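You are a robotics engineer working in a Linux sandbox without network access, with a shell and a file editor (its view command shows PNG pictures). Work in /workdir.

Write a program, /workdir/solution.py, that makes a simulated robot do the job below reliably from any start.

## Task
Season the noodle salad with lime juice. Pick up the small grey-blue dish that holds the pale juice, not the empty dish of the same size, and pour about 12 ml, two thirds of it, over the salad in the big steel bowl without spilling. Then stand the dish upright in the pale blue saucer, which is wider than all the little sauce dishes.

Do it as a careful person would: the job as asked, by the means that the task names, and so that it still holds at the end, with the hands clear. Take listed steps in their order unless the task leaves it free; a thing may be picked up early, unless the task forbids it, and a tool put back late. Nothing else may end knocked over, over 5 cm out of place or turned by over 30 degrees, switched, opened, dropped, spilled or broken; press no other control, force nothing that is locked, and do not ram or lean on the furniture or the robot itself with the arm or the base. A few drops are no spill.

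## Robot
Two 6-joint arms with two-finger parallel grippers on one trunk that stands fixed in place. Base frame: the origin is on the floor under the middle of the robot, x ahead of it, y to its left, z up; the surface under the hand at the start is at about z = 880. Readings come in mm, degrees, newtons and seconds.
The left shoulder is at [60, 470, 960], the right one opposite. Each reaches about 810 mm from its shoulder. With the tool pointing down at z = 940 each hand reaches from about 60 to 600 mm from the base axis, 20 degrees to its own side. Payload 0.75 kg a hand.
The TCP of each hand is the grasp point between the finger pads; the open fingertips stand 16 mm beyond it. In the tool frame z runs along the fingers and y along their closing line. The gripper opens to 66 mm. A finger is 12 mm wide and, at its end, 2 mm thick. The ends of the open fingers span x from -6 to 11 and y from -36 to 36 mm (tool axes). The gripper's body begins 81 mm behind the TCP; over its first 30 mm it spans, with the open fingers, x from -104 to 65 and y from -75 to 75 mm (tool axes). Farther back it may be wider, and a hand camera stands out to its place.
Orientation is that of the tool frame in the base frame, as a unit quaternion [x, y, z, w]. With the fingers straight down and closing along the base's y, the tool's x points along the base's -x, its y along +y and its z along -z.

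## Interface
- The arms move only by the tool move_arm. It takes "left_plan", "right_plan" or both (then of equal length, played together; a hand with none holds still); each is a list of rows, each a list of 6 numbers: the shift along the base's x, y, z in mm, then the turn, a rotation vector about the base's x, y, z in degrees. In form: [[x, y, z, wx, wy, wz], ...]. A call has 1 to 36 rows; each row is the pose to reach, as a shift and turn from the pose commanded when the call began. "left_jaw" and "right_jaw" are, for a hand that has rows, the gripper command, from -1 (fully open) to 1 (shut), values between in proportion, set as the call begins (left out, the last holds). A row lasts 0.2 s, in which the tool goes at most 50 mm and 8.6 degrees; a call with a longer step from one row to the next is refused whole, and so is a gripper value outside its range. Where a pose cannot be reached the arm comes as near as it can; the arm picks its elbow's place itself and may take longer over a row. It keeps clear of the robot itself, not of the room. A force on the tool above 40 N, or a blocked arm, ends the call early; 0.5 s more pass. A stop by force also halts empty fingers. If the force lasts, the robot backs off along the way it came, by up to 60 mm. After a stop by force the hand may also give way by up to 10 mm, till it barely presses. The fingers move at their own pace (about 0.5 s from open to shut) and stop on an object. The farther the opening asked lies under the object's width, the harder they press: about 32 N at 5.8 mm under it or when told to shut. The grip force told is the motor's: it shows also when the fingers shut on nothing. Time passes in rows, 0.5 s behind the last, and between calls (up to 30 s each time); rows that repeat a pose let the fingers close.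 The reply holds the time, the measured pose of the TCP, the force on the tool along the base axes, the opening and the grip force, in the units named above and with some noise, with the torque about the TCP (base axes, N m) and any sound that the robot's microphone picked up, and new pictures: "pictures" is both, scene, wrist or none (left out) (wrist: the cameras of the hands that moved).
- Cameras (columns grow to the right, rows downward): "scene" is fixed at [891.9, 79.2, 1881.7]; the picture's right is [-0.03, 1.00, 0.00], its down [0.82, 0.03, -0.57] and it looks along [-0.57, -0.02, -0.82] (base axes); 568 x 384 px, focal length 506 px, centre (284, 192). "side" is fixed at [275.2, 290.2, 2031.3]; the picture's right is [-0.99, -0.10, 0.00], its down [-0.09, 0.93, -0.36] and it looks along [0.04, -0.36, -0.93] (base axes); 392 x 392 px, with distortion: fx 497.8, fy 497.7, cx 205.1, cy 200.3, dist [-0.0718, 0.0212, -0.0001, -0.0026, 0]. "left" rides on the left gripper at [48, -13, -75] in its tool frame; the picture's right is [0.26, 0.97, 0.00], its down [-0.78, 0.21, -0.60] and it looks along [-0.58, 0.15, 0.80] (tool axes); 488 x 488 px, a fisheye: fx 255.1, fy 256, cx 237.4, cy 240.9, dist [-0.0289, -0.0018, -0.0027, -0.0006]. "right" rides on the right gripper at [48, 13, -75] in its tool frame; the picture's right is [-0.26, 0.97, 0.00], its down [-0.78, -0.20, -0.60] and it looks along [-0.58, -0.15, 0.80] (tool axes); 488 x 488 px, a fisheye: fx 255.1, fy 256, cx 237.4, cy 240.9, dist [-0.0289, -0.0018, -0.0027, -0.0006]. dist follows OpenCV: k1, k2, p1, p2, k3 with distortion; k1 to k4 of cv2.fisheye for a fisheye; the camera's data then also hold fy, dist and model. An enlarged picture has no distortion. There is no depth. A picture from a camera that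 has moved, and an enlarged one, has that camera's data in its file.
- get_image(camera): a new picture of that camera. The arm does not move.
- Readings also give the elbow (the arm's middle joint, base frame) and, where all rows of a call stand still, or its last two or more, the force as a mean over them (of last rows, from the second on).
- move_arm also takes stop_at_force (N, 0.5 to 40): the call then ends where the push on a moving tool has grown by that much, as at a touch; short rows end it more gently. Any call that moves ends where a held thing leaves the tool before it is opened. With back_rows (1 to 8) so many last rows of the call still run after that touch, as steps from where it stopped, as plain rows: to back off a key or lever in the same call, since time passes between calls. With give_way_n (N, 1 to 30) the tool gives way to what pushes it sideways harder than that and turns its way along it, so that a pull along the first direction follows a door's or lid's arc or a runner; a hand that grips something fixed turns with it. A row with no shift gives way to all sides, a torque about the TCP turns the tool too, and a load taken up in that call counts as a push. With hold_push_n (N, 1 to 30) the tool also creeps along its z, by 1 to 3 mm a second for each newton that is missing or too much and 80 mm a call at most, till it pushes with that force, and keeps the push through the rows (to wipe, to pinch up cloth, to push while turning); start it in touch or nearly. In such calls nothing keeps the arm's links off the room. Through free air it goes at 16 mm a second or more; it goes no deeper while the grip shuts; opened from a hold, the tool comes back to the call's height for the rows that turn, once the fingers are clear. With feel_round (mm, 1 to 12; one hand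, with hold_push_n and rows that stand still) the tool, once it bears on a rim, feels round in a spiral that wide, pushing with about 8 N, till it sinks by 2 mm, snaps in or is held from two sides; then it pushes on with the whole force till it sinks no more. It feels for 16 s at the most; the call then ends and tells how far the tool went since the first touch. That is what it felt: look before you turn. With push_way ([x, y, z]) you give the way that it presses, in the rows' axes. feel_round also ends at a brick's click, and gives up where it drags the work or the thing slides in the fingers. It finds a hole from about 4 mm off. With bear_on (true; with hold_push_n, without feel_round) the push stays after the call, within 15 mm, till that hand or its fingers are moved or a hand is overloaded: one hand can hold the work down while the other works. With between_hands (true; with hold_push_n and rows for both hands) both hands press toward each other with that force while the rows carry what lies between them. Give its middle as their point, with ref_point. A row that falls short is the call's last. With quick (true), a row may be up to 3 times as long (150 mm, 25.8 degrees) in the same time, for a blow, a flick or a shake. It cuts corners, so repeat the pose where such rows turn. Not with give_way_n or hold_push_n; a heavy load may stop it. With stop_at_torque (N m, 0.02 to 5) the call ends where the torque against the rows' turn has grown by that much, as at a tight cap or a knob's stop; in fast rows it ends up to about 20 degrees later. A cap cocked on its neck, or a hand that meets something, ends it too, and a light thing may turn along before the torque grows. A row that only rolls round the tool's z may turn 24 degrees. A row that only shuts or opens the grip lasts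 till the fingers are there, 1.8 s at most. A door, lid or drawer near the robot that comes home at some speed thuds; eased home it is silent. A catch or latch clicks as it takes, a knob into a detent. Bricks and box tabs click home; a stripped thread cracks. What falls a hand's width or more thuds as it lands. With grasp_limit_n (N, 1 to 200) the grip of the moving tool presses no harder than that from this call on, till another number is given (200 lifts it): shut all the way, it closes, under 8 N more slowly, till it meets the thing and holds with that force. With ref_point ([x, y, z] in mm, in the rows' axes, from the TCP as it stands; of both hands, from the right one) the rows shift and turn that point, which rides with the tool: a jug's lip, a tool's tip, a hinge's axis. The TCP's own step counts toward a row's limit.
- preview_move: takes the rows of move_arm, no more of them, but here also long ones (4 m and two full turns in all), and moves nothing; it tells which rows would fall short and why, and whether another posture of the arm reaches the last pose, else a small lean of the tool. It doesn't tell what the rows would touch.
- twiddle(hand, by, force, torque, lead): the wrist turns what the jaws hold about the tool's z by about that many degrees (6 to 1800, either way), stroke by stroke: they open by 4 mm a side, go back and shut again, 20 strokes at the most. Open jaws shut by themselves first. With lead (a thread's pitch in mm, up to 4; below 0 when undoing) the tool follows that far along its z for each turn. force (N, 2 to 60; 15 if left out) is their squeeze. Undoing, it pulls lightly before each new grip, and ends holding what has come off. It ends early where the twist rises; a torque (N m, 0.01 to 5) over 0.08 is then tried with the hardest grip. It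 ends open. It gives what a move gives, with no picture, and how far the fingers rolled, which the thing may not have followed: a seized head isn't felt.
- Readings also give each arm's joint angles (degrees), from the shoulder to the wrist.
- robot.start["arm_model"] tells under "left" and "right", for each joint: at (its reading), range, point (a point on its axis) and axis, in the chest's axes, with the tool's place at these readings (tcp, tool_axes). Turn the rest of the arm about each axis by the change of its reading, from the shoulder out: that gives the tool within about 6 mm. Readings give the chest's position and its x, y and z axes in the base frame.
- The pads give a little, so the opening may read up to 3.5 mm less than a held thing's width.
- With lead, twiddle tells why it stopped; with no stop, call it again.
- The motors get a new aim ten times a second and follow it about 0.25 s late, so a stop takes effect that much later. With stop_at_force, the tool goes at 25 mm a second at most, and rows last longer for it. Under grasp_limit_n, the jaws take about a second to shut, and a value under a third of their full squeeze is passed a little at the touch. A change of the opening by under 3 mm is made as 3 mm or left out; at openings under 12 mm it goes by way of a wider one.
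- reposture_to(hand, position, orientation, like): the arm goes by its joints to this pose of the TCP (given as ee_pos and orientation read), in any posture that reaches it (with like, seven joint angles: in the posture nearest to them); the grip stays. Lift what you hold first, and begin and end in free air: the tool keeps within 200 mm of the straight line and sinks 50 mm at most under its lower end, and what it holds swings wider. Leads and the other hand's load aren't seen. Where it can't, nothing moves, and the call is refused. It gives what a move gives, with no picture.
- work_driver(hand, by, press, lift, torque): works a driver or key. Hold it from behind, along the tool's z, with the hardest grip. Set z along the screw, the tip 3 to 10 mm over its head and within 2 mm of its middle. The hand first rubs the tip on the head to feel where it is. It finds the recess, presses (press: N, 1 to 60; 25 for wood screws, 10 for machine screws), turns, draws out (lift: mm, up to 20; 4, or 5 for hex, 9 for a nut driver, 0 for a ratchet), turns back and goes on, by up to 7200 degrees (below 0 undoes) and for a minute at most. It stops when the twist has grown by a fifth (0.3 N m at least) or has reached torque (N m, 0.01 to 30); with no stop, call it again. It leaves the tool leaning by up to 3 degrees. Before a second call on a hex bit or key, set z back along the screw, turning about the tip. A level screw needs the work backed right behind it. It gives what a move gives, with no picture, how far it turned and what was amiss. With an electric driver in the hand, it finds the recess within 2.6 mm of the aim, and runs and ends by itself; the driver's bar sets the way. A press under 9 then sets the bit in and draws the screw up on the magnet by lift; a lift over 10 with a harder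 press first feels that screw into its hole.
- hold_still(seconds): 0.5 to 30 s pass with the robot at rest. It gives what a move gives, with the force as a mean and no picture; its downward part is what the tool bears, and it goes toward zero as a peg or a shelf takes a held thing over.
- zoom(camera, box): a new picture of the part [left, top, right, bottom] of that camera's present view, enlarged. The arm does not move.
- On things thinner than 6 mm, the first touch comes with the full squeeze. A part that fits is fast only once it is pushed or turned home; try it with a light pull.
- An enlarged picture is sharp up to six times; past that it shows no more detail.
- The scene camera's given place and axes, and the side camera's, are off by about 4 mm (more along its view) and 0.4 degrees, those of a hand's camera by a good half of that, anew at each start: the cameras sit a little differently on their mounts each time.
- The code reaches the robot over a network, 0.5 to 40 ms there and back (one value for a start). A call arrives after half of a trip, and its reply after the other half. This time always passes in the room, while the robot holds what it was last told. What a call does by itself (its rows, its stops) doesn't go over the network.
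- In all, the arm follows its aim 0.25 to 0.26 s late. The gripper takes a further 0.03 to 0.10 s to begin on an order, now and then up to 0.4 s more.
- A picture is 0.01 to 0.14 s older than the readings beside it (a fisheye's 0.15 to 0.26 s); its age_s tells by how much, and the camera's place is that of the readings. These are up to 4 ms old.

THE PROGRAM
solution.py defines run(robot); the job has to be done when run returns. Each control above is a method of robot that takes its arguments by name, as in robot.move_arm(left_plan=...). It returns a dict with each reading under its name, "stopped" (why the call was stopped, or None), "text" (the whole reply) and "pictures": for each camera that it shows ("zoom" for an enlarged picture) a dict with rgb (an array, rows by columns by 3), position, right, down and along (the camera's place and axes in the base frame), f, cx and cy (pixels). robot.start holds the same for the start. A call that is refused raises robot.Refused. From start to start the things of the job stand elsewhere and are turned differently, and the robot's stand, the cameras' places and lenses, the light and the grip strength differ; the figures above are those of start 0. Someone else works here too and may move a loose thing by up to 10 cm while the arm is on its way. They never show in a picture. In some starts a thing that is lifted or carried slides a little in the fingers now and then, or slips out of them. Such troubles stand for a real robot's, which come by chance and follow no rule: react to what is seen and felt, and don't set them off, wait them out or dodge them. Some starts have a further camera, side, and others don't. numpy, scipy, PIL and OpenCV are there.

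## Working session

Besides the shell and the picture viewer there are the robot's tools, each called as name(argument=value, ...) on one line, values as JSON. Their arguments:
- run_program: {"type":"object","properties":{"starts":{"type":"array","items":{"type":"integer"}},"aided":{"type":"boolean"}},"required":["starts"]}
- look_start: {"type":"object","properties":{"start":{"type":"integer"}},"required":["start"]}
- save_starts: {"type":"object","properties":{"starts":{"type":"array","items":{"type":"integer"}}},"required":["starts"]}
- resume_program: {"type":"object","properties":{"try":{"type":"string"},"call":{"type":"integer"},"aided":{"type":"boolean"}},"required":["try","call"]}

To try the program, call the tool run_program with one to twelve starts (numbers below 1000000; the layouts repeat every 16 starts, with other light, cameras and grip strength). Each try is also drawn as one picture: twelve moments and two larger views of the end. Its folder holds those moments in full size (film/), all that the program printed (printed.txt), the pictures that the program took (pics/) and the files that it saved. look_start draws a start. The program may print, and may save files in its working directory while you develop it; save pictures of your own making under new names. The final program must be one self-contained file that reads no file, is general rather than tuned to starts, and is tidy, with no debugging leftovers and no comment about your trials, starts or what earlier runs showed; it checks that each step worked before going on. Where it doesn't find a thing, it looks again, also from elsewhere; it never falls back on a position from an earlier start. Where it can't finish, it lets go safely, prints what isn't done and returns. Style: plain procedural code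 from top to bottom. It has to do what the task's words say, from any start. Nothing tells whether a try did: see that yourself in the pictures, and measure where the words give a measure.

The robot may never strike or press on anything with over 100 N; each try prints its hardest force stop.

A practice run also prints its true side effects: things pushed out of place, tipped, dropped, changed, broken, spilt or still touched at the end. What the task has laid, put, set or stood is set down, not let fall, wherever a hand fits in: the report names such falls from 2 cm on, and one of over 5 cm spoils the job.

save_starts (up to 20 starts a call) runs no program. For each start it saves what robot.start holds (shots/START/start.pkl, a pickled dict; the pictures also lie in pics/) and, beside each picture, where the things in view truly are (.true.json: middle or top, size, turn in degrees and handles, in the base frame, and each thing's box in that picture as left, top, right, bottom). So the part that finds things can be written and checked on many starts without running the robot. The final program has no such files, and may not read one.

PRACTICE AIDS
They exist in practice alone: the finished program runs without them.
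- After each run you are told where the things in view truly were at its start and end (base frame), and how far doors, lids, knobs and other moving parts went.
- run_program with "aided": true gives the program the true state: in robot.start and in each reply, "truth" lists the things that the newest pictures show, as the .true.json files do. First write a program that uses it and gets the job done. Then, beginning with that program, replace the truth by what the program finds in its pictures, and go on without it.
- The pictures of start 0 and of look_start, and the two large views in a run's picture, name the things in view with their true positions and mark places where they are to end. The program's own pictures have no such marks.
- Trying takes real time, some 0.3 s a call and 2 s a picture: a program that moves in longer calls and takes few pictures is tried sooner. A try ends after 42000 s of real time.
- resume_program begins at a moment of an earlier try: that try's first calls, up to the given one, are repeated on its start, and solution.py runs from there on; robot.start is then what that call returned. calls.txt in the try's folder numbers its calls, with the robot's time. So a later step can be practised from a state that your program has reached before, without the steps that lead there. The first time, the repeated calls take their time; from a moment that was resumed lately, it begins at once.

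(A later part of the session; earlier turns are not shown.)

```bash
cd /workdir; cat src/a_head.py src/h_job.py
```

```text
"""Pour two thirds of the lime juice over the salad and stand the dish in the saucer.

Lengths are in mm, angles in degrees, volumes in ml. The right arm does the job. Its readings
are some degrees off, so each thing is measured with the wrist camera just before it is needed.
"""
import cv2
import numpy as np
from scipy.ndimage import gaussian_filter, map_coordinates, maximum_filter
from scipy.optimize import least_squares
from scipy.spatial.transform import Rotation as Rot
import pickle  #D

UP = np.array([0.0, 0.0, 1.0])
DOWN = Rot.from_quat([0, 1, 0, 0])
COUNTER = 880.0
ROUND = np.linspace(0, 2 * np.pi, 120, endpoint=False)

# Rims: radius of the lip's middle, its half thickness, its height, and the wall's lean.
DISH = {"radius": 31.8, "lip": 1.4, "height": 25.7, "flare": 28}
SAUCER = {"radius": 45.6, "lip": 1.4, "height": 20.0, "flare": 45}
BOWL = {"radius": 137.0, "lip": 2.0, "height": 96.0, "flare": 40}

# The dish's inner face: depth under the rim at each radius.
INSIDE_RADIUS = [0, 19, 21.2, 23.1, 26.7, 30.2]
INSIDE_DEPTH = [19.6, 19.4, 18.4, 15.4, 7.7, 0]

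# Front inner corner of an open fingertip and the middle line of the fingers, in tool axes.
TIP = np.array([7.5, 33.1, 16.0])
FINGER_X = 2.5

# The pinch on the dish's wall: its lean and depth, the forces it shuts by, and the depths needed to go on.
WALL_LEAN = 25
PINCH_DEPTH = 17.2
TO_WALL = np.array([0.0, -1.0, 0.0])
HELD_AXIS = np.array([0.0, 0.44, -0.898])
GRIP = (3, 7, 15, 200)
DEPTH_AT_LIFT = 15.5
DEPTH_AT_BOWL = 11.5
REGRIPS = 8

# How far the foot of the pouring dish is under the bowl's rim, and how its lip is drawn back as it tips.
POUR_DEPTH = 22
SWEEP_TILTS = [19, 33]
SWEEP = [35, -15]
MENISCUS = 1.6

# Shares of the juice to stay in the dish.
KEEP = 0.38
KEEP_AT_LEAST = 0.2
KEEP_AT_MOST = 0.46

# Height of the dish's rim over the saucer's when it stands in it, and places to look from.
REST = 9.7
LOOKOUTS = [(330, -280), (330, -80), (400, 100), (520, -120), (520, -300)]

# Where the six joints stand in the readings, and the angle each trails its aim by.
JOINTS = [0, 1, 3, 4, 5, 6]
FRICTION = np.array([0.15, 0.85, 0.35, 0.2, 0.25, 0.2])
LOG = []  #D
TAGS = dict(tip_dish='tip', await_calm='left', insist_on_hold='insist', free_hand='back', pick_up='shut', refit_saucer='down', glide_to='way', stands_in='free', locate='loc', locate_bowl='loc', reach_dish='open', calibrate_camera='cal', job='end_bowl')  #D
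def caller():  #D
    import inspect  #D
    return next((TAGS[f.function] for f in inspect.stack(0) if f.function in TAGS), 'look')  #D


def keep(tag, data):  #D
    LOG.append((tag, data))  #D
    return data  #D
#D
#D
class Trouble(Exception):
    """A step that cannot be finished."""


class Setback(Trouble):
    """A step that failed, but can be tried again with a fresh grip."""


# ---------------------------------------------------------------- holding the dish

def pinch_pose(centre, side, back=0.0):
    """The tool pose with the fingers astride the dish's wall on one side, drawn back along them."""
    lean = np.radians(WALL_LEAN)
    z, y = -np.cos(lean) * UP - np.sin(lean) * side, np.sin(lean) * UP - np.cos(lean) * side
    R = Rot.from_matrix(np.c_[np.cross(y, z), y, z])
    return centre + (DISH["radius"] - 0.4) * side + R.apply([-FINGER_X, 1.5, PINCH_DEPTH - TIP[2] - back]), R


def carry_pose(arm, centre, side):
    """The tool pose that holds the dish upright with its rim's middle at centre, pinched on that side."""
    held, axis = arm["dish"]
    R = frame(UP, side) * frame(axis, TO_WALL).inv()
    return centre - R.apply(held), R


def held_centre(arm):
    p, R = hand(arm)
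    return p + R.apply(arm["dish"][0])


def pinched_wall(centre, axis):
    """The point of the rim between the fingers, in tool axes."""
    return centre + DISH["radius"] * level(TO_WALL, axis)


def pinch_prior(centre, axis):
    """How far a place of the dish in the hand is from one that the shut fingers allow."""
    x, y, z = pinched_wall(centre, axis)
    return np.array([x - FINGER_X, y + 1.5, z - 1.5, axis[0], axis[1] - HELD_AXIS[1]]) / [0.5, 0.2, 8, 0.015, 0.005]


def feel_hold(arm):
    """Notice by the fingers' opening if the dish has left them."""
    if arm["dish"] and (arm["now"]["right_grip_width"] < 1 or "left the tool" in str(arm["now"]["stopped"])):
        arm["dish"] = None
        raise Setback("the dish slipped out of the fingers")


def pinch_depth(centre, axis):
    """How far the fingertips reach down the dish's wall."""
    return TIP[2] - pinched_wall(centre, axis)[2]


def check_hold(arm):
    """Measure how the dish sits in the fingers; return the picture, a close-up in tool axes, and the fit's share."""
    feel_hold(arm)
    cam = look(arm)
    near = in_tool(arm, close_up(arm, cam, held_centre(arm), 44))
    (centre, axis), width = arm["dish"], arm["now"]["right_grip_width"]
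    # The fingers close a little further as the dish slides towards their tips.
    expected = pinch_depth(centre, axis) + 12 * (width - arm["width"])
    fits = [fit_rim(near, DISH, centre + [0, 0, slide], axis, (5, 3, 1.5, 0.8), pinch_prior, 0.4)
            for slide in (0, 6, 12, -6)]
    centre, axis, share = max(fits, key=lambda fit: fit[2] - 0.01 * abs(pinch_depth(*fit[:2]) - expected))
    keep("note", f"  {caller()} C {centre.round(1)} n {axis.round(3)} q {share:.2f} depth {pinch_depth(centre, axis):.1f} w {width}")  #D
    if share > 0.45:
        arm["dish"], arm["width"] = (centre, axis), width
    return cam, near, share


def insist_on_hold(arm, depth):
    """Ask for a fresh grip if the dish has slid towards the fingertips, the less readily the more there were."""
    check_hold(arm)
    if pinch_depth(*arm["dish"]) < depth - 0.6 * arm["regrips"] and arm["regrips"] < REGRIPS - 2:
        raise Setback("the dish slid in the fingers")


def travel(arm, p, R, **options):
    """A move through free air, gentle enough for the juice."""
    done = move(arm, p, R, **{"speed": 100 if arm["dish"] else 200, "spin": 22 if arm["dish"] else 35, **options})
    feel_hold(arm)
    if not done:
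        raise Setback(f"the arm was stopped: {arm['now']['stopped']}")


def lower_dish(arm, centre, side):
    """Lower the dish its last few millimetres till its rim's middle is at centre."""
    for gap in (6, 3, 0, -2):
        sag = arm["sag"]
        travel(arm, *carry_pose(arm, centre + gap * UP, side), speed=12)
        keep("note", f"  down {gap} at {(held_centre(arm) - centre).round(1)}")  #D
        if (held_centre(arm) - centre)[2] < 1.2:
            break
    arm["sag"] = sag


def let_go(arm):
    """Open the fingers a little and draw them straight out."""
    set_jaws(arm, 13, 6, grasp_limit_n=5)
    arm["dish"] = None
    p, R = hand(arm)
    move(arm, p + R.apply([0, 0, -25]), R, speed=25)
    move(arm, p + R.apply([0, 0, -80]), R, speed=80, right_jaw=1 - 22 / 33)


def rise(arm):
    """Go straight up till the hand, and the dish if it is held, are clear of everything on the counter."""
    if arm["dish"]:
        centre, side = held_centre(arm), level(hand(arm)[1].apply(level(TO_WALL, arm["dish"][1])))
        if centre[2] < COUNTER + 140:
            travel(arm, *carry_pose(arm, np.r_[centre[:2], COUNTER + 155], side), speed=50)
    else:
        p, R = hand(arm)
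        if p[2] < COUNTER + 140:
            move(arm, np.r_[p[:2], COUNTER + 155], R, speed=80)


def free_hand(arm):
    """Stand the dish back where it was picked up if it is still held, and take the hand clear."""
    if arm["dish"]:
        centre, side, skew = arm["home"]
        if np.linalg.norm((held_centre(arm) - centre)[:2]) > 30:
            rise(arm)
            arm["skew"] = skew
            travel(arm, *carry_pose(arm, centre + 125 * UP, side))
            check_hold(arm)
        for gap in (35, 14):
            if held_centre(arm)[2] > centre[2] + gap:
                travel(arm, *carry_pose(arm, centre + gap * UP, side), speed=2 * gap)
                check_hold(arm)
        lower_dish(arm, centre, side)
        let_go(arm)
    else:
        set_jaws(arm, 22, grasp_limit_n=5)
    rise(arm)


# ---------------------------------------------------------------- picking up

def find_bowl(arm):
    """Roughly where the bowl stands, by the fixed cameras or else from the wrist."""
    places = sightings(arm, arm["overview"], BOWL)
    return places[0] if places else seek(arm, BOWL, "salad bowl", lambda place, attempt: (place + 170 * UP, DOWN))


def calibrate_camera(arm, bowl):
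    """Hold the open fingers over bare counter beside the bowl and calibrate the wrist camera by them."""
    for shift in ([20, -235], [-40, -250], [-30, -190], [60, -280]):
        place = np.r_[bowl[:2] + shift, COUNTER + 150]
        if reachable(arm, place, DOWN) and move(arm, place, DOWN, 200, 35, right_jaw=-1):
            if calibrate(arm, look(arm)):
                return


def pinch_side(arm, dish, bowl):
    """The side of the dish to pinch: away from the bowl, as nearly as the arm can."""
    sides = [turn(UP, swing).apply(level(dish - bowl)) for swing in (0, -30, 30, -60, 60)]
    for side in sides:
        if all(reachable(arm, *pinch_pose(dish, side, back)) for back in (0, 150)):
            return side
    return sides[0]


def reach_dish(arm, dish, side):
    """Bring the open fingers astride the wall, measuring on the way; return where the dish stands."""
    for back, leeway in ((70, 35), (28, 14)):
        travel(arm, *pinch_pose(dish, side, back), speed=80)
        seen = locate(arm, DISH, dish)
        if seen is None or np.linalg.norm(seen - dish) > leeway:
            raise Setback("the dish is no longer where it was seen")
        dish = seen
    settle(arm, *pinch_pose(dish, side, 18), 1.5, speed=25)
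    for _ in range(3):
        travel(arm, *pinch_pose(dish, side), speed=15)
        if hand(arm)[0][2] < pinch_pose(dish, side)[0][2] + 0.6:
            break
    near = close_up(arm, look(arm), dish, 44)
    seen, _, share = fit_rim(near, DISH, dish, UP, (5, 3, 1.5, 0.8), lambda c, n: np.r_[n[:2] / 0.01, (c - dish) / 10])
    keep("note", f"  open {(seen - dish).round(1)} q {share:.2f} wall {pinched_wall(hand(arm)[1].inv().apply(seen - hand(arm)[0]), HELD_AXIS).round(1)}")  #D
    if share < 0.5 or np.linalg.norm(seen - dish) > 5:
        travel(arm, *pinch_pose(dish, side, 30), speed=25)
        raise Setback("the fingers are not astride the dish's wall")
    return seen


def pick_up(arm, bowl):
    def view(place, attempt):
        return pinch_pose(place, turn(UP, -35 * attempt).apply(pinch_side(arm, place, bowl)), 150)

    set_jaws(arm, 22, 1)
    dish = seek(arm, DISH, "dish of lime juice", view)
    side = pinch_side(arm, dish, bowl)
    dish = reach_dish(arm, dish, side)
    arm["full"], arm["home"] = arm["full"] or arm["juice"], (dish, side, arm["skew"])
    for force in GRIP:
        arm["width"] = set_jaws(arm, 0, 8 if force == GRIP[0] else 3, grasp_limit_n=force)
    wall = np.array([FINGER_X, -1.5, TIP[2] - PINCH_DEPTH])
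    arm["dish"] = wall - DISH["radius"] * level(TO_WALL, HELD_AXIS), HELD_AXIS
    if check_hold(arm)[2] < 0.45 or arm["now"]["right_grip_width"] > 5:
        let_go(arm)
        raise Setback("the fingers did not shut on the dish's wall")
    for height, speed in ((15, 15), (125, 60)):
        travel(arm, *carry_pose(arm, dish + height * UP, side), speed=speed)
        insist_on_hold(arm, DEPTH_AT_LIFT)


# ---------------------------------------------------------------- pouring

def pour_pose(arm, bowl, short, ahead, tilt, lift):
    """The tool pose that tips the dish low over the salad, and its lip in tool axes.

    The lip stands short of the bowl's middle towards the shoulder, and ahead of it the way it pours.
    """
    side = level(arm["shoulder"] - bowl)
    way = np.cross(UP, side)
    foot = DISH["height"] * np.cos(np.radians(tilt)) - 10 * np.sin(np.radians(tilt))
    lip = bowl + short * side + ahead * way + (foot - POUR_DEPTH + lift) * UP
    p, R = carry_pose(arm, lip - DISH["radius"] * way, side)
    tipping = turn(np.cross(UP, way), tilt)
    return lip + tipping.apply(p - lip), tipping * R, R.inv().apply(lip - p)


def shortfall(arm, bowl, stages):
    """How far short of the bowl's middle the dish must stay for the arm to reach all these stages."""
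    return next((short for short in range(30, 200, 10)
                 if all(reachable(arm, *pour_pose(arm, bowl, short, *stage)[:2]) for stage in stages)), 200)


def over_bowl(arm, bowl, ahead, back=0):
    """The tool pose that holds the dish upright above the bowl's rim."""
    return pour_pose(arm, bowl, max(shortfall(arm, bowl, [(ahead, 0, 70)]), 60) + back, ahead, 0, 70)[:2]


def tip_dish(arm, bowl, short, tilt, lift, spin, hold):
    """Tip the dish about its lip; return the bowl's new place (None if it is not made out) and the dish's tilt."""
    p, R, lip = pour_pose(arm, bowl, short, np.interp(tilt, SWEEP_TILTS, SWEEP), tilt, lift)
    travel(arm, p, R, speed=40, spin=spin, point=lip, hold=hold)
    cam = mask_held(arm, check_hold(arm)[0])
    centre, axis, share = fit_rim(cam, BOWL, bowl, UP, (10, 6, 3, 2, 1.2) if lift else (6, 3, 2, 1.2))
    keep("note", f"  bowl {centre.round(1)} tilt {angle(axis, UP):.1f} q {share:.2f}")  #D
    seen, trust = None, 0.5 if tilt else 1.0
    if share > 0.3 and angle(axis, UP) < 5.5 and np.linalg.norm(centre - bowl) < 18:
        seen = bowl + trust * (level_by(arm, centre, axis, trust) - bowl)
    keep("note", f"  POUR asked {tilt:.1f} tilt {angle(hand(arm)[1].apply(arm['dish'][1]), UP):.1f}")  #D
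    return seen, angle(hand(arm)[1].apply(arm["dish"][1]), UP)


def enter_bowl(arm):
    """Lower the upright dish into the bowl; return the bowl's place and how far short of its middle the dish is."""
    for _ in range(3):
        bowl = seek(arm, BOWL, "salad bowl", lambda place, attempt: over_bowl(arm, place, 0, 10 + 35 * attempt))
        insist_on_hold(arm, DEPTH_AT_BOWL)
        short = shortfall(arm, bowl, [(SWEEP[0], 0, 25), (SWEEP[0], 13, 0), (SWEEP[1], 38, 0), (SWEEP[1], 0, 20)])
        if short > 75:
            raise Trouble("the salad is out of the arm's reach")
        bowl = tip_dish(arm, bowl, short, 0, 25, 6, 3)[0]
        if bowl is not None:
            return bowl, short
        rise(arm)
    raise Trouble("the bowl's rim could not be made out for the pour")


def tip_up_to(arm, bowl, short, top):
    """Tip the dish to an angle step by step, drawing it back from where the juice lands, then right it."""
    asked = 12
    for _ in range(10):
        seen, tilt = tip_dish(arm, bowl, short, asked, 5 * (asked < 15), 6 if asked < 15 else 3, 3 if asked < 20 else 8)
        bowl = bowl if seen is None else seen
        if tilt > top - 1.2:
            break
        asked = min(max(tilt + 3.8, SWEEP_TILTS[0]), top)
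    p, R, lip = pour_pose(arm, bowl, short, SWEEP[1], 0, 20)
    travel(arm, p, R, spin=12, point=lip)
    await_calm(arm, 20)
    travel(arm, *over_bowl(arm, bowl, 20), speed=60)


def await_calm(arm, looks):
    """Hold the upright dish still till its juice is at rest, and return a close-up of it in tool axes."""
    for _ in range(looks):
        arm["now"] = arm["robot"].hold_still(seconds=1.0)
        near = check_hold(arm)[1]
        keep("note", f"  churn {churns(near, *arm['dish'])}")  #D
        if not churns(near, *arm["dish"]):
            break
    return near


def share_left(arm):
    """The share of the juice that is still in the upright dish, as the median of three looks."""
    volumes = []
    for _ in range(3):
        near = await_calm(arm, 4)
        volumes.append(measure_juice(near, *arm["dish"], hand(arm)[1].inv().apply(UP))[0])
    keep("note", f"  LEFT {np.round(volumes, 1)} of {arm['full']:.1f} at {angle(hand(arm)[1].apply(arm['dish'][1]), UP):.1f}")  #D
    return np.median(volumes) / arm["full"]


def pour(arm):
    """Tip the dish to where it keeps a good third, measure what is left, and pour on if that is too much."""
    top = tilt_for(KEEP * arm["full"])
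    for more in (0, 1.5, 3):
        tip_up_to(arm, *enter_bowl(arm), top + more)
        left = share_left(arm)
        if left < KEEP_AT_MOST:
            break
    arm["poured"] = True
    if KEEP_AT_LEAST < left < KEEP_AT_MOST:
        print(f"Poured {1 - left:.0%} of the juice over the salad.")
    else:
        print(f"Not done as asked: {1 - left:.0%} of the juice seem to be poured, not two thirds.")


# ---------------------------------------------------------------- standing the dish in the saucer

def refit_saucer(arm, saucer):
    """The saucer's place in a close-up from where the hand now is, or None."""
    near = close_up(arm, check_hold(arm)[0], saucer, 62)
    centre, _, share = fit_rim(mask_held(arm, near), SAUCER, saucer, UP, (5, 3, 1.5, 0.8),
                               lambda c, n: np.r_[n[:2] / 0.01, (c - saucer) / [10, 10, 2]])
    keep("note", f"  refit {(centre - saucer).round(1)} q {share:.2f}")  #D
    return centre if share > 0.5 and np.linalg.norm(centre - saucer) < 9 else None


def over_saucer(arm, saucer, height, aside):
    """The tool pose that holds the dish above the saucer's rim, and aside so that the camera sees past it."""
    side = level(arm["shoulder"] - saucer)
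    return carry_pose(arm, saucer + height * UP + aside * np.cross(UP, side), side)


def glide_to(arm, saucer):
    """Carry the dish level past the bowl, then down beside the saucer; return the saucer's place, or None."""
    here = held_centre(arm)
    line = np.linspace(here, np.r_[saucer[:2], here[2]], 30)
    near_bowl = np.linalg.norm((line - arm["last seen"]["salad bowl"])[:, :2], axis=1) < BOWL["radius"] + 75
    if near_bowl.any():
        travel(arm, *over_saucer(arm, line[near_bowl][-1], 0, 0))
        check_hold(arm)
    travel(arm, *over_saucer(arm, saucer, 68, 40))
    check_hold(arm)
    return locate(arm, SAUCER, saucer)


def reach_saucer(arm, place):
    """Bring the dish just over the saucer, measuring on the way; return the saucer's place, or None."""
    saucer = glide_to(arm, place)
    for gap in (28, 14):
        if saucer is not None:
            arm["last seen"]["saucer"] = saucer
            travel(arm, *over_saucer(arm, saucer, REST + gap, 0), speed=1.2 * gap)
            saucer = refit_saucer(arm, saucer)
    return saucer


def stands_in(arm, saucer):
    """Whether the dish is seen upright in the saucer."""
    near = close_up(arm, look(arm), saucer, 62)
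    if near is None:
        return False
    saucer, up, _ = fit_rim(near, SAUCER, saucer, UP, (8, 5, 3, 1.5, 0.8))
    rest = saucer + REST * up
    for start in [rest, *rest + 9 * spokes(up)[::20]]:
        centre, axis, share = fit_rim(near, DISH, start, up, (5, 3, 1.5, 0.8), shine=0.4)
        off = centre - rest
        if share > 0.5 and angle(axis, up) < 8 and abs(off @ up) < 4 and np.linalg.norm(off) < 17:
            keep("note", f"  END {off.round(1)} tilt {angle(axis, up):.1f} q {share:.2f} juice {np.round(measure_juice(near, centre, axis, up), 3).tolist()} of {arm['full']:.1f}")  #D
            return True
    return False


def lower_into_saucer(arm):
    """Go straight to where the fixed cameras show the saucer; if it is not there, seek it from higher up."""
    def view(place, attempt):
        return over_saucer(arm, place, 135, 60 + 30 * attempt)

    places = [] if "saucer" in arm["last seen"] else sightings(arm, look_round(arm), SAUCER)[:1]
    for _ in range(4):
        saucer = reach_saucer(arm, places.pop() if places else seek(arm, SAUCER, "saucer", view))
        if saucer is not None:
            side = level(arm["shoulder"] - saucer)
            lower_dish(arm, saucer + REST * UP - 1.5 * side, side)
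            return
        rise(arm)
    raise Trouble("the saucer could not be made out under the dish")


def stand_in_saucer(arm):
    """Set the dish down in the saucer and look whether it stands there, also if it left the fingers early."""
    try:
        lower_into_saucer(arm)
    except Setback:
        if arm["dish"] or "saucer" not in arm["last seen"]:
            raise
    let_go(arm)
    saucer = arm["last seen"]["saucer"]
    arm["last seen"]["dish of lime juice"] = saucer + REST * UP
    seen_from_near = stands_in(arm, saucer)
    rise(arm)
    if not (stands_in(arm, saucer) or seen_from_near):
        raise Setback("the dish is not seen upright in the saucer")


# ---------------------------------------------------------------- the job

def recover(arm):
    """Free the hand, whatever comes in between."""
    for _ in range(2):
        try:
            return free_hand(arm)
        except (Trouble, arm["robot"].Refused):
            continue


def job(robot, arm):
    pictures = robot.start["pictures"]
    arm["overview"] = [placed(arm, pictures[name], name) for name in ("scene", "side") if name in pictures]
    bowl = find_bowl(arm)
    calibrate_camera(arm, bowl)
    while True:
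        try:
            pick_up(arm, bowl)
            if not arm["poured"]:
                pour(arm)
            stand_in_saucer(arm)
            close_up(arm, arm["overview"][-1], bowl, 220)  #D
            print("The dish stands in the saucer.")
            return
        except Setback as why:
            keep("note", f"  ! {why}")  #D
            if arm["regrips"] == REGRIPS:
                raise
            arm["regrips"] += 1
            recover(arm)


def run(robot):
    keep("start", robot.start)  #D
    arm = new_arm(robot)
    try:
        job(robot, arm)
    except (Trouble, ValueError, robot.Refused) as why:
        recover(arm)
        pouring = "" if arm["poured"] else "pouring the juice and "
        print(f"Not done: {pouring}standing the dish in the saucer ({why}).")
    finally:  #D
        pickle.dump(LOG, open('log.pkl', 'wb'))  #D
```

```bash
cd /workdir; cat src/b_geo.py src/c_motion.py src/d_cam.py
```

```text
# ---------------------------------------------------------------- geometry

def unit(v):
    v = np.asarray(v, float)
    return v / np.linalg.norm(v, axis=-1, keepdims=True)


def level(v, up=UP):
    """The direction of v within the plane square to up."""
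    return unit(v - up * (v @ up))


def angle(a, b):
    return np.degrees(np.arccos(np.clip(unit(a) @ unit(b), -1, 1)))


def turn(axis, degrees):
    return Rot.from_rotvec(unit(axis) * np.radians(degrees))


def frame(up, ahead):
    ahead = level(ahead, up)
    return Rot.from_matrix(np.c_[ahead, np.cross(up, ahead), up])


def across(n):
    """Two unit vectors square to n and to each other."""
    u = unit(np.cross(n, np.eye(3)[np.argmin(np.abs(n[:2]))]))
    return u, np.cross(n, u)


def spokes(n):
    u, v = across(n)
    return np.cos(ROUND)[:, None] * u + np.sin(ROUND)[:, None] * v


def pose(reading):
    return np.array(reading["right_ee_pos"], float), Rot.from_quat(reading["right_orientation"])


def pose_gap(p, R, p0, R0):
    return np.r_[p - p0, np.degrees((R * R0.inv()).as_rotvec())]


# ---------------------------------------------------------------- motion

def forward(model, q):
    """Tool position, orientation and Jacobian (per degree) at joint angles q."""
    spin, shift, axes = np.eye(3), np.zeros(3), []
    for reading, j in zip(q, JOINTS):
        axis, point = unit(model["axis"][j]), np.array(model["point"][j], float)
        axes.append((spin @ axis, spin @ point + shift))
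        step = cv2.Rodrigues(axis * np.radians(reading - model["at"][j]))[0]
        spin, shift = spin @ step, spin @ (point - step @ point) + shift
    tcp = spin @ model["tcp"] + shift
    a, o = np.array(axes).transpose(1, 0, 2)
    jacobian = np.hstack([np.radians(np.cross(a, tcp - o)), a]).T
    return tcp + model["chest"], Rot.from_matrix(spin @ np.array(model["tool_axes"]).T), jacobian


def inverse(model, p, R, q):
    """Joint angles near q for a tool pose, and whether they reach it."""
    for _ in range(40):
        p0, R0, jacobian = forward(model, q)
        gap = pose_gap(p, R, p0, R0)
        if np.abs(gap).max() < 0.01:
            break
        step = np.linalg.solve(jacobian.T @ jacobian + 0.003 * np.eye(6), jacobian.T @ gap)
        q = q + step / max(1, np.abs(step).max() / 15)
    low, high = np.array(model["range"])[JOINTS].T
    return q, np.abs(gap).max() < 0.5 and bool(np.all((q > low + 3) & (q < high - 3)))


def joints(arm):
    readings = np.array(arm["now"]["right_joint angles"], float)[JOINTS]
    return inverse(arm["model"], *pose(arm["now"]), readings)[0]


def new_arm(robot):
    start = robot.start
    model = dict(start["arm_model"]["right"], chest=np.array(start["chest position"], float))
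    return {"robot": robot, "model": model, "now": start, "aim": pose(start), "sag": np.zeros(6),
            "shoulder": model["chest"] + model["point"][1], "camera_shift": np.zeros(3),
            "skew": Rot.identity(), "dish": None, "width": None, "home": None, "juice": None, "full": None,
            "poured": False, "regrips": 0, "last seen": {}}


def hand(arm):
    """The tool's pose, with its orientation corrected by what was last seen to stand level."""
    p, R = pose(arm["now"])
    return p, arm["skew"] * R


def reachable(arm, p, R):
    """Whether a pose is within reach, with some room to spare."""
    return all(inverse(arm["model"], p + extra * unit(p - arm["shoulder"]), arm["skew"].inv() * R, joints(arm))[1]
               for extra in (0, 25))


def follow(arm, path, hold, **options):
    """Run through tool poses, one a row, leading each joint by its friction and its sag."""
    model = arm["model"]
    q = first = mark = joints(arm)
    lead = inverse(model, *arm["aim"], q)[0] - q
    rows, way = [], np.zeros(6)
    for p, R in path + path[-1:] * hold:
        q, reached = inverse(model, p, R, q)
        if not reached:
            raise Setback("a pose is out of the arm's reach")
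        moved = np.abs(q - mark) > 0.06
        way, mark = np.where(moved, np.sign(q - mark), way), np.where(moved, q, mark)
        wanted = np.where(way != 0, arm["sag"] + way * FRICTION, lead)
        lead = lead + np.clip(wanted - lead, -0.7 * FRICTION, 0.7 * FRICTION)
        rows.append(pose_gap(*forward(model, q + lead)[:2], *arm["aim"]))
    arm["now"] = arm["robot"].move_arm(right_plan=np.array(rows).tolist(), **options)
    if arm["now"]["stopped"]:
        arm["aim"] = pose(arm["now"])
        return
    arm["aim"] = forward(model, q + lead)[:2]
    real = joints(arm)
    lag = q + lead - real
    sag = np.where(way * (real - first) > 0.15, 0.2 * arm["sag"] + 0.8 * (lag - way * FRICTION), arm["sag"])
    arm["sag"] = np.clip(np.clip(sag, lag - FRICTION, lag + FRICTION), -3, 3)
    keep("trace", (q, real - first, way, lag, real - q))  #D


def move(arm, p, R, speed=150, spin=30, point=np.zeros(3), hold=2, **options):
    """Ease to a pose, the given tool point going straight; speeds are peaks. False if stopped."""
    (p0, R0), R = pose(arm["now"]), arm["skew"].inv() * R
    swing = (R * R0.inv()).as_rotvec()
    begin, end = p0 + R0.apply(point), p + R.apply(point)
    seconds = 1.6 * max(np.linalg.norm(end - begin) / speed, np.degrees(np.linalg.norm(swing)) / spin)
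    rows = max(3, int(np.ceil(seconds / 0.2)))
    parts = int(np.ceil(rows / (36 - hold)))
    rows = int(np.ceil(rows / parts))
    ease = 0.5 - 0.5 * np.cos(np.pi * np.arange(1, rows + 1) / rows)
    for part in range(parts):
        path = []
        for s in (part + ease) / parts:
            Rs = Rot.from_rotvec(swing * s) * R0
            path.append((begin + s * (end - begin) - Rs.apply(point), Rs))
        follow(arm, path, hold, **options)
        if arm["now"]["stopped"]:
            break
    r = arm["now"]  #D
    keep("note", f"t {r['time_s']} move {np.round(p, 1)} err {np.round(pose_gap(*pose(r), p, R), 1)} F {r['right_ft_force']} w {r['right_grip_width']} {r['stopped'] or ''}")  #D
    return not arm["now"]["stopped"]


def settle(arm, p, R, within, **options):
    """Move to a pose and correct until the reading is near it. False if stopped."""
    for _ in range(4):
        if not move(arm, p, R, **options):
            return False
        if np.linalg.norm(pose(arm["now"])[0] - p) < within:
            break
    return True


def set_jaws(arm, opening, rows=3, **options):
    """Ask for an opening of the fingers with the arm at rest, and return the opening read."""
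    arm["now"] = arm["robot"].move_arm(right_plan=[[0] * 6] * rows, right_jaw=1 - opening / 33, **options)
    if arm["now"]["stopped"]:
        arm["aim"] = pose(arm["now"])
    r = arm["now"]  #D
    keep("note", f"t {r['time_s']} jaws {opening} {options} w {r['right_grip_width']} f {r['right_grip_force']} p {r['right_ee_pos']} {r['stopped'] or ''}")  #D
    return arm["now"]["right_grip_width"]


# ---------------------------------------------------------------- cameras

def project(cam, points):
    local = (np.atleast_2d(points) - cam["position"]) @ np.array([cam["right"], cam["down"], cam["along"]]).T
    x, y, z = local.T
    if cam.get("model") == "fisheye":
        r = np.hypot(x, y) + 1e-9
        t = np.arctan2(r, z)
        gain = t * np.polyval([*cam["dist"][::-1], 1], t * t) / r
        x, y = x * gain, y * gain
    else:
        x, y = x / np.maximum(z, 1), y / np.maximum(z, 1)
        if cam.get("dist") is not None:
            k1, k2, p1, p2, k3 = cam["dist"]
            r2 = np.minimum(x * x + y * y, 1.5)
            gain = np.polyval([k3, k2, k1, 1], r2)
            x, y = (x * gain + 2 * p1 * x * y + p2 * (r2 + 2 * x * x),
                    y * gain + 2 * p2 * x * y + p1 * (r2 + 2 * y * y))
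    return np.c_[cam["cx"] + cam["f"] * x, cam["cy"] + cam.get("fy", cam["f"]) * y]


def sample(image, uv):
    return map_coordinates(image, [uv[..., 1], uv[..., 0]], order=1, mode="nearest")


def placed(arm, cam, name):
    """A picture's data, with the wrist camera's place corrected."""
    cam = dict(cam, name=name, position=np.array(cam["position"], float))
    if name == "right":
        p, R = hand(arm)
        cam["position"] = p + arm["skew"].apply(cam["position"] - p) + R.apply(arm["camera_shift"])
        cam.update({key: arm["skew"].apply(cam[key]) for key in ("right", "down", "along")})
    return cam


def look(arm, name="right"):
    reply = arm["robot"].get_image(camera=name)
    keep(caller(), dict(placed(arm, reply["pictures"][name], name), state=arm["now"], skew=arm["skew"], dish=arm["dish"], truth=reply.get("truth")))  #D
    return placed(arm, reply["pictures"][name], name)


def close_up(arm, cam, centre, radius):
    """An enlarged picture round a point of the camera's present view, or None if it is out of view."""
    height, width = cam["rgb"].shape[:2]
    uv = project(cam, centre + radius * spokes(unit(centre - cam["position"])))
    middle, half = (uv.min(0) + uv.max(0)) / 2, np.ptp(uv, axis=0).max() / 2
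    box = np.clip(np.r_[middle - half, middle + half], 0, [width, height] * 2).round().astype(int)
    if min(box[2:] - box[:2]) < max(half, 8):
        return None
    reply = arm["robot"].zoom(camera=cam["name"], box=box.tolist())
    keep((caller() + "_z").replace("bowl_z", "bowl"), dict(placed(arm, reply["pictures"]["zoom"], cam["name"]), state=arm["now"], skew=arm["skew"], dish=arm["dish"], truth=reply.get("truth")))  #D
    return placed(arm, reply["pictures"]["zoom"], cam["name"])


def in_tool(arm, cam):
    """The same picture with its camera given in tool axes."""
    p, R = hand(arm)
    axes = {key: R.inv().apply(cam[key]) for key in ("right", "down", "along")}
    return dict(cam, position=R.inv().apply(cam["position"] - p), **axes)


def find_tip(cam, side):
    """Where the front inner corner of an open finger appears on the plane of the tips, and how well."""
    grain = 0.2
    x, y = np.meshgrid(np.arange(-18, 18, grain) + TIP[0], side * (np.arange(-16, 16, grain) + TIP[1]),
                       indexing="ij")
    uv = project(cam, np.c_[x.ravel(), y.ravel(), np.full(x.size, TIP[2])]).reshape(*x.shape, 2)
    patch = sample(cam["rgb"].max(2).astype(np.float32), uv)
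    dark, light = np.percentile(patch, [10, 70])
    patch = np.clip((patch - dark) / max(light - dark, 30), 0.2, 0.6)
    a, b = np.meshgrid(np.arange(-30, 16) * grain, np.arange(-15, 31) * grain, indexing="ij")
    corner = 1 - ((b >= 0) & (a <= -0.25 * np.maximum(b - 2, 0))).astype(np.float32)
    match = cv2.matchTemplate(patch.astype(np.float32), corner, cv2.TM_CCOEFF_NORMED)
    i, j = np.unravel_index(match.argmax(), match.shape)
    return np.array([x[i + 30, j + 15] + grain / 2, y[i + 30, j + 15] - side * grain / 2, TIP[2]]), match[i, j]


def calibrate(arm, cam):
    """Correct the wrist camera's place by the open fingertips. False if they don't stand out."""
    cam = in_tool(arm, cam)
    (a, score_a), (b, score_b) = find_tip(cam, -1), find_tip(cam, 1)
    shift = TIP * [1, 0, 1] - 2 * TIP[1] / (b[1] - a[1]) * ((a + b) / 2 - cam["position"]) - cam["position"]
    keep("note", f"calibrate {shift.round(1)} {score_a:.2f} {score_b:.2f} {a[0] - b[0]:.1f}")  #D
    if min(score_a, score_b) < 0.9 or abs(a[0] - b[0]) > 2 or np.linalg.norm(shift) > 14:
        return False
    arm["camera_shift"] = arm["camera_shift"] + shift
    return True
```

```bash
cd /workdir; cat src/e_fit.py src/f_juice.py src/g_find.py
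```

```text
# ---------------------------------------------------------------- rims

def tints(cam):
    """Log colour ratios of a picture, and masks of its vivid parts and of what is too dark to use."""
    if "tints" not in cam:
        rgb = cv2.GaussianBlur(cam["rgb"].astype(np.float32), (0, 0), 1.0)
        red, green, blue = np.log(rgb + 6).transpose(2, 0, 1)
        bright = rgb.max(2)
        dark = (bright < 0.36 * np.percentile(bright, 85)).astype(np.uint8)
        dark[:2] = dark[-2:] = dark[:, :2] = dark[:, -2:] = 1
        cam["tints"] = {"blue": blue - red, "green": green - blue, "light": green,
                        "tomato": (red - green > 0.5).astype(np.float32),
                        "juice": ((green - blue > 0.15) & (np.abs(green - red) < 0.1)).astype(np.float32),
                        "leaf": ((green - blue > 0.5) & (green > red)).astype(np.float32),
                        "dark": cv2.dilate(dark, np.ones((5, 5))).astype(np.float32)}
    return cam["tints"]


def spot(cam, shape, middle, span):
    """Places round middle where a rim of this shape is bluer than the counter, the likeliest first."""
    grain = shape["radius"] / 16
    steps = np.arange(-span - 22 * grain, span + 22 * grain, grain)
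    x, y = np.meshgrid(middle[0] + steps, middle[1] + steps, indexing="ij")
    plane = np.dstack([x, y, np.full(x.shape, middle[2])])
    uv = project(cam, plane.reshape(-1, 3)).reshape(*x.shape, 2)
    blue, tomato, leaf, dark = (sample(tints(cam)[name], uv) for name in ("blue", "tomato", "leaf", "dark"))
    plain = np.maximum(dark, tomato) < 0.1
    if not plain.any():
        return []
    blue = np.maximum(blue, np.median(blue[plain]))
    score = np.zeros(x.shape)
    for spoke in spokes(UP)[::3, :2]:
        inner, outer = (tuple(-np.round(spoke * r).astype(int)) for r in (14.5, 19))
        usable = np.maximum(np.roll(dark, inner, (0, 1)), np.roll(dark, outer, (0, 1))) < 0.1
        fall = np.roll(blue, inner, (0, 1)) - np.roll(blue, outer, (0, 1))
        score += np.tanh(fall / 0.1) * usable / 40
    tomato, leaf = cv2.blur(tomato, (19, 19)), cv2.blur(leaf, (19, 19))
    score += np.minimum(8 * np.minimum(tomato, leaf), 0.6) if shape is BOWL else -3 * (tomato + leaf)
    score[np.maximum(np.abs(x - middle[0]), np.abs(y - middle[1])) > span] = 0
    peaks = (score == maximum_filter(score, 25)) & (score > 0.3)
    return list(plane[peaks][np.argsort(-score[peaks])])


def seek_edges(cam, points, reach, margin, shine):
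    """Round a rim, the nearest edges where blue ends or brightness jumps: pixels, normals, px per mm, strength."""
    uv = project(cam, points)
    along = np.roll(uv, -1, 0) - np.roll(uv, 1, 0)
    normal = unit(np.c_[along[:, 1], -along[:, 0]])
    normal *= np.sign(np.sum((uv - uv.mean(0)) * normal))
    side = unit(np.cross(points - cam["position"], np.roll(points, -1, 0) - np.roll(points, 1, 0)))
    scale = np.abs(np.sum((project(cam, points + side) - uv) * normal, 1)) + 1e-6
    step = max(reach / 24, 0.25 / np.median(scale))
    offsets = np.arange(-32, 33) * step
    grid = uv[:, None] + ((offsets + margin) * scale[:, None])[..., None] * normal[:, None]
    blue, green, light = (7.5 * gaussian_filter(sample(tints(cam)[name], grid), (0.7, 3), (0, 1),
                                                mode=("wrap", "nearest")) for name in ("blue", "green", "light"))
    edge = np.maximum(-blue, 0) + shine * (np.maximum(-light, 0.5 * light) + 4 * np.maximum(-green, 0))
    edge[sample(tints(cam)["dark"], grid) > 0.1] = 0
    if shine:
        edge[sample(tints(cam)["juice"], grid - (1.2 * scale[:, None] * normal)[:, None]) > 0.5] = 0
    best = np.clip((np.minimum(edge, 0.2 + 0.02 * edge) * np.exp(-0.5 * (offsets / reach) ** 2)).argmax(1), 1, 63)
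    rows = np.arange(len(points))
    before, peak, after = edge[rows, best - 1], edge[rows, best], edge[rows, best + 1]
    fine = np.clip(0.5 * (before - after) / np.minimum(before - 2 * peak + after, -1e-9), -1, 1)
    found = uv + ((offsets[best] + fine * step) * scale)[:, None] * normal
    return found, normal, scale, np.where((before > 0) & (after > 0), peak, 0)


def misses(cam, points, edges):
    found, normal, scale, _ = edges
    return np.sum((project(cam, points) - found) * normal, 1) / scale


def fit_rim(cam, shape, centre, axis, reaches, prior=None, shine=0.0):
    """Fit a vessel's rim to a picture: centre, axis, and the share of the rim in view that agrees."""
    (u, v), ring = across(axis), spokes(axis)

    def rim(x):
        n = unit(axis + np.radians(x[3]) * u + np.radians(x[4]) * v)
        return x[:3] + shape["radius"] * unit(ring - np.outer(ring @ n, n)), n

    def costs(x):
        points, n = rim(x)
        known = prior(x[:3], n) if prior else np.r_[0.3 * x[3:], 0.02 * (x[:3] - centre)]
        return np.r_[np.sqrt(trust) * misses(cam, points, edges) / spread, known]

    x = np.r_[centre, 0.0, 0.0]
    for reach in reaches:
        points, n = rim(x)
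        edges = seek_edges(cam, points, reach, shape["lip"], shine)
        sight = cam["position"] - points
        clear = np.sum(sight * ring, 1) < np.tan(np.radians(shape["flare"])) * (sight @ n)
        seen = sample(tints(cam)["dark"], project(cam, points)) < 0.1
        weight = np.clip(edges[3] / 0.06, 0, 1) * np.where(clear, 1, 0.15) * seen
        spread = max(reach / 6, 0.15)
        for slack in (3, 1, 1):
            trust = weight / (1 + (misses(cam, rim(x)[0], edges) / (slack * spread)) ** 2)
            x = least_squares(costs, x, max_nfev=4).x
    points, n = rim(x)
    agree = (np.abs(misses(cam, points, edges)) < 2.5 * spread) & (edges[3] > 0.02)
    return x[:3], n, np.sum(agree & clear & seen) / max(np.sum(clear & seen), 45)


# ---------------------------------------------------------------- juice

def dish_inside(centre, axis):
    """An even grid of points on the dish's inner face, and the area each covers seen along the axis."""
    grain = 0.35
    x, y = np.meshgrid(*[np.arange(-31, 31, grain)] * 2)
    within = np.hypot(x, y) < INSIDE_RADIUS[-1]
    x, y = x[within], y[within]
    u, v = across(axis)
    depth = np.interp(np.hypot(x, y), INSIDE_RADIUS, INSIDE_DEPTH)
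    return centre + np.outer(x, u) + np.outer(y, v) - np.outer(depth, axis), grain ** 2


def volume_under(surface, centre, axis, up):
    points, area = dish_inside(centre, axis)
    return np.maximum(surface - points @ up, 0).sum() * area / (axis @ up) / 1000


def measure_juice(cam, centre, axis, up):
    """The volume under the juice's edge on the dish's inner face, and how clearly that edge shows."""
    points = dish_inside(centre, axis)[0]
    sight = cam["position"] - points
    at_rim = points + sight * (((centre - points) @ axis) / (sight @ axis))[:, None]
    uv = project(cam, points)
    seen = np.linalg.norm(at_rim - centre, axis=1) < INSIDE_RADIUS[-1] - 1
    seen &= sample(tints(cam)["dark"], uv) < 0.1
    if seen.sum() < 2000:
        return 0.0, 0.0
    heights, green = points[seen] @ up, sample(tints(cam)["green"], uv[seen])
    marks = np.arange(*np.percentile(heights, [2, 98]), 0.1)
    near = np.exp(-0.5 * ((heights - marks[:, None]) / 0.9) ** 2)
    below, above = near * (heights < marks[:, None]), near * (heights >= marks[:, None])
    step = below @ green / (below.sum(1) + 10) - above @ green / (above.sum(1) + 10)
    surface = marks[step.argmax()]
    return volume_under(surface, centre, axis, up), step.max()


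def churns(cam, centre, axis):
    """Whether the juice is in motion: it is then cloudy, and hides the dish's floor."""
    points = dish_inside(centre, axis)[0]
    uv, depth = project(cam, points), (centre - points) @ axis
    green, seen = sample(tints(cam)["green"], uv), sample(tints(cam)["dark"], uv) < 0.1
    floor, wall = green[seen & (depth > 16)], green[seen & (depth < 8)]
    return floor.size > 0 and wall.size > 0 and np.percentile(floor, 70) - np.median(wall) > 0.12


def tilt_for(volume):
    """The tilt at which the dish keeps this much juice."""
    tilts = np.arange(50, 14, -2)
    kept = [volume_under(MENISCUS - INSIDE_RADIUS[-1] * np.sin(np.radians(tilt)), np.zeros(3),
                         turn([0, 1, 0], tilt).apply(UP), UP) for tilt in tilts]
    return np.interp(volume, kept, tilts)


# ---------------------------------------------------------------- finding things

def mask_held(arm, cam):
    """Mark the held dish in a wrist picture as a part not to be used."""
    if arm["dish"]:
        (centre, axis), (p, R) = arm["dish"], hand(arm)
        outline = np.r_[centre + 35 * spokes(axis), centre - DISH["height"] * axis + 25 * spokes(axis)]
        hull = cv2.convexHull(project(cam, p + R.apply(outline)).round().astype(np.int32))
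        cv2.fillConvexPoly(tints(cam)["dark"], hull, 1.0)
    return cam


def level_by(arm, centre, axis, trust=1.0):
    """Turn the hand's frame about the tool so that a standing vessel is upright, and return its centre."""
    righting = Rot.align_vectors([UP], [axis])[0]
    p = hand(arm)[0]
    arm["skew"] = Rot.from_rotvec(trust * righting.as_rotvec()) * arm["skew"]
    return p + righting.apply(centre - p)


def best_of(fits):
    return max(fits, key=lambda fit: fit[2])


def plausible(fit, guess, least):
    centre, axis, share = fit
    keep("note", f"  coarse {centre.round(1)} tilt {angle(axis, UP):.1f} q {share:.2f}")  #D
    return share > least and angle(axis, UP) < 12 and abs(centre[2] - guess[2]) < 32


def shows_salad(cam, rim):
    """Whether both tomato and leaves are seen on the floor of a bowl with its rim there."""
    floor = project(cam, rim - 55 * UP + np.vstack([radius * spokes(UP) for radius in range(40, 110, 10)]))
    return min(sample(tints(cam)[name], floor).mean() for name in ("tomato", "leaf")) > 0.004


def locate_bowl(arm, guess):
    """The middle of the bowl's rim near guess, by the wrist camera, or None."""
    def merit(fit):
        return fit[2] - 0.02 * angle(fit[1], UP) - 0.003 * abs(fit[0][2] - guess[2])

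    cam, fits = mask_held(arm, look(arm)), []
    shifts = [[x, y, 0] for x in range(-105, 106, 35) for y in range(-105, 106, 35)]
    for shift in sorted(shifts, key=np.linalg.norm):
        fit = fit_rim(cam, BOWL, guess + shift, UP, (20, 14, 10, 6, 3, 2))
        if plausible(fit, guess, 0.42) and shows_salad(cam, fit[0]):
            fits.append(fit)
            if merit(fit) > 0.6:
                break
    return level_by(arm, *max(fits, key=merit)[:2]) if fits else None


def locate(arm, shape, guess):
    """The middle of a standing vessel's rim near guess, by the wrist camera, or None. A dish must hold juice."""
    if shape is BOWL:
        return locate_bowl(arm, guess)
    cam = mask_held(arm, look(arm))
    for start in spot(cam, shape, guess, 130)[:3] + [guess]:
        fit = best_of(fit_rim(cam, shape, start, UP, reaches) for reaches in ((6, 4, 3, 2), (12, 8, 5, 3, 2)))
        near = close_up(arm, cam, fit[0], 1.3 * shape["radius"]) if plausible(fit, guess, 0.67) else None
        if near is None:
            continue
        centre, axis, share = fit_rim(mask_held(arm, near), shape, *fit[:2], (3, 1.5, 0.8))
        keep("note", f"  fine {centre.round(1)} tilt {angle(axis, UP):.1f} q {share:.2f}")  #D
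        if shape is DISH:
            arm["juice"], contrast = measure_juice(near, centre, axis, axis)
            keep("note", f"  juice {arm['juice']:.1f} {contrast:.3f}")  #D
        if share > 0.6 and (shape is not DISH or contrast > 0.018):
            return level_by(arm, centre, axis)
    return None


def sightings(arm, cams, shape):
    """Likely places of a vessel within the arm's range, the best of each picture first."""
    middle = np.array([450, -100, COUNTER + shape["height"]])
    ranked = [(rank, place) for cam in cams for rank, place in enumerate(
        c for c in spot(cam, shape, middle, 420) if np.linalg.norm(c - arm["shoulder"]) < 700 + shape["radius"])]
    return [place for rank, place in sorted(ranked, key=lambda pair: pair[0]) if rank < 2]


def look_round(arm):
    return [look(arm, cam["name"]) for cam in arm["overview"]]


def seek(arm, shape, name, view):
    """Find a vessel: go to view(place, attempt) for each likely place till the wrist camera confirms it."""
    tried = []
    places = [arm["last seen"][name]] if name in arm["last seen"] else sightings(arm, arm["overview"], shape)[:1]
    for lookout in [None] + LOOKOUTS:
        if lookout:
            places = sightings(arm, look_round(arm), shape) + [np.r_[lookout, COUNTER + shape["height"]]]
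        for place in places:
            attempt = sum(np.linalg.norm(place - other) < 60 for other in tried)
            tried.append(place)
            spot_pose = view(place, attempt) if attempt < 2 else None
            if spot_pose and reachable(arm, *spot_pose):
                travel(arm, *spot_pose)
                found = locate(arm, shape, place)
                if found is not None:
                    arm["last seen"][name] = found
                    return found
    raise Trouble(f"the {name} was not found")
```

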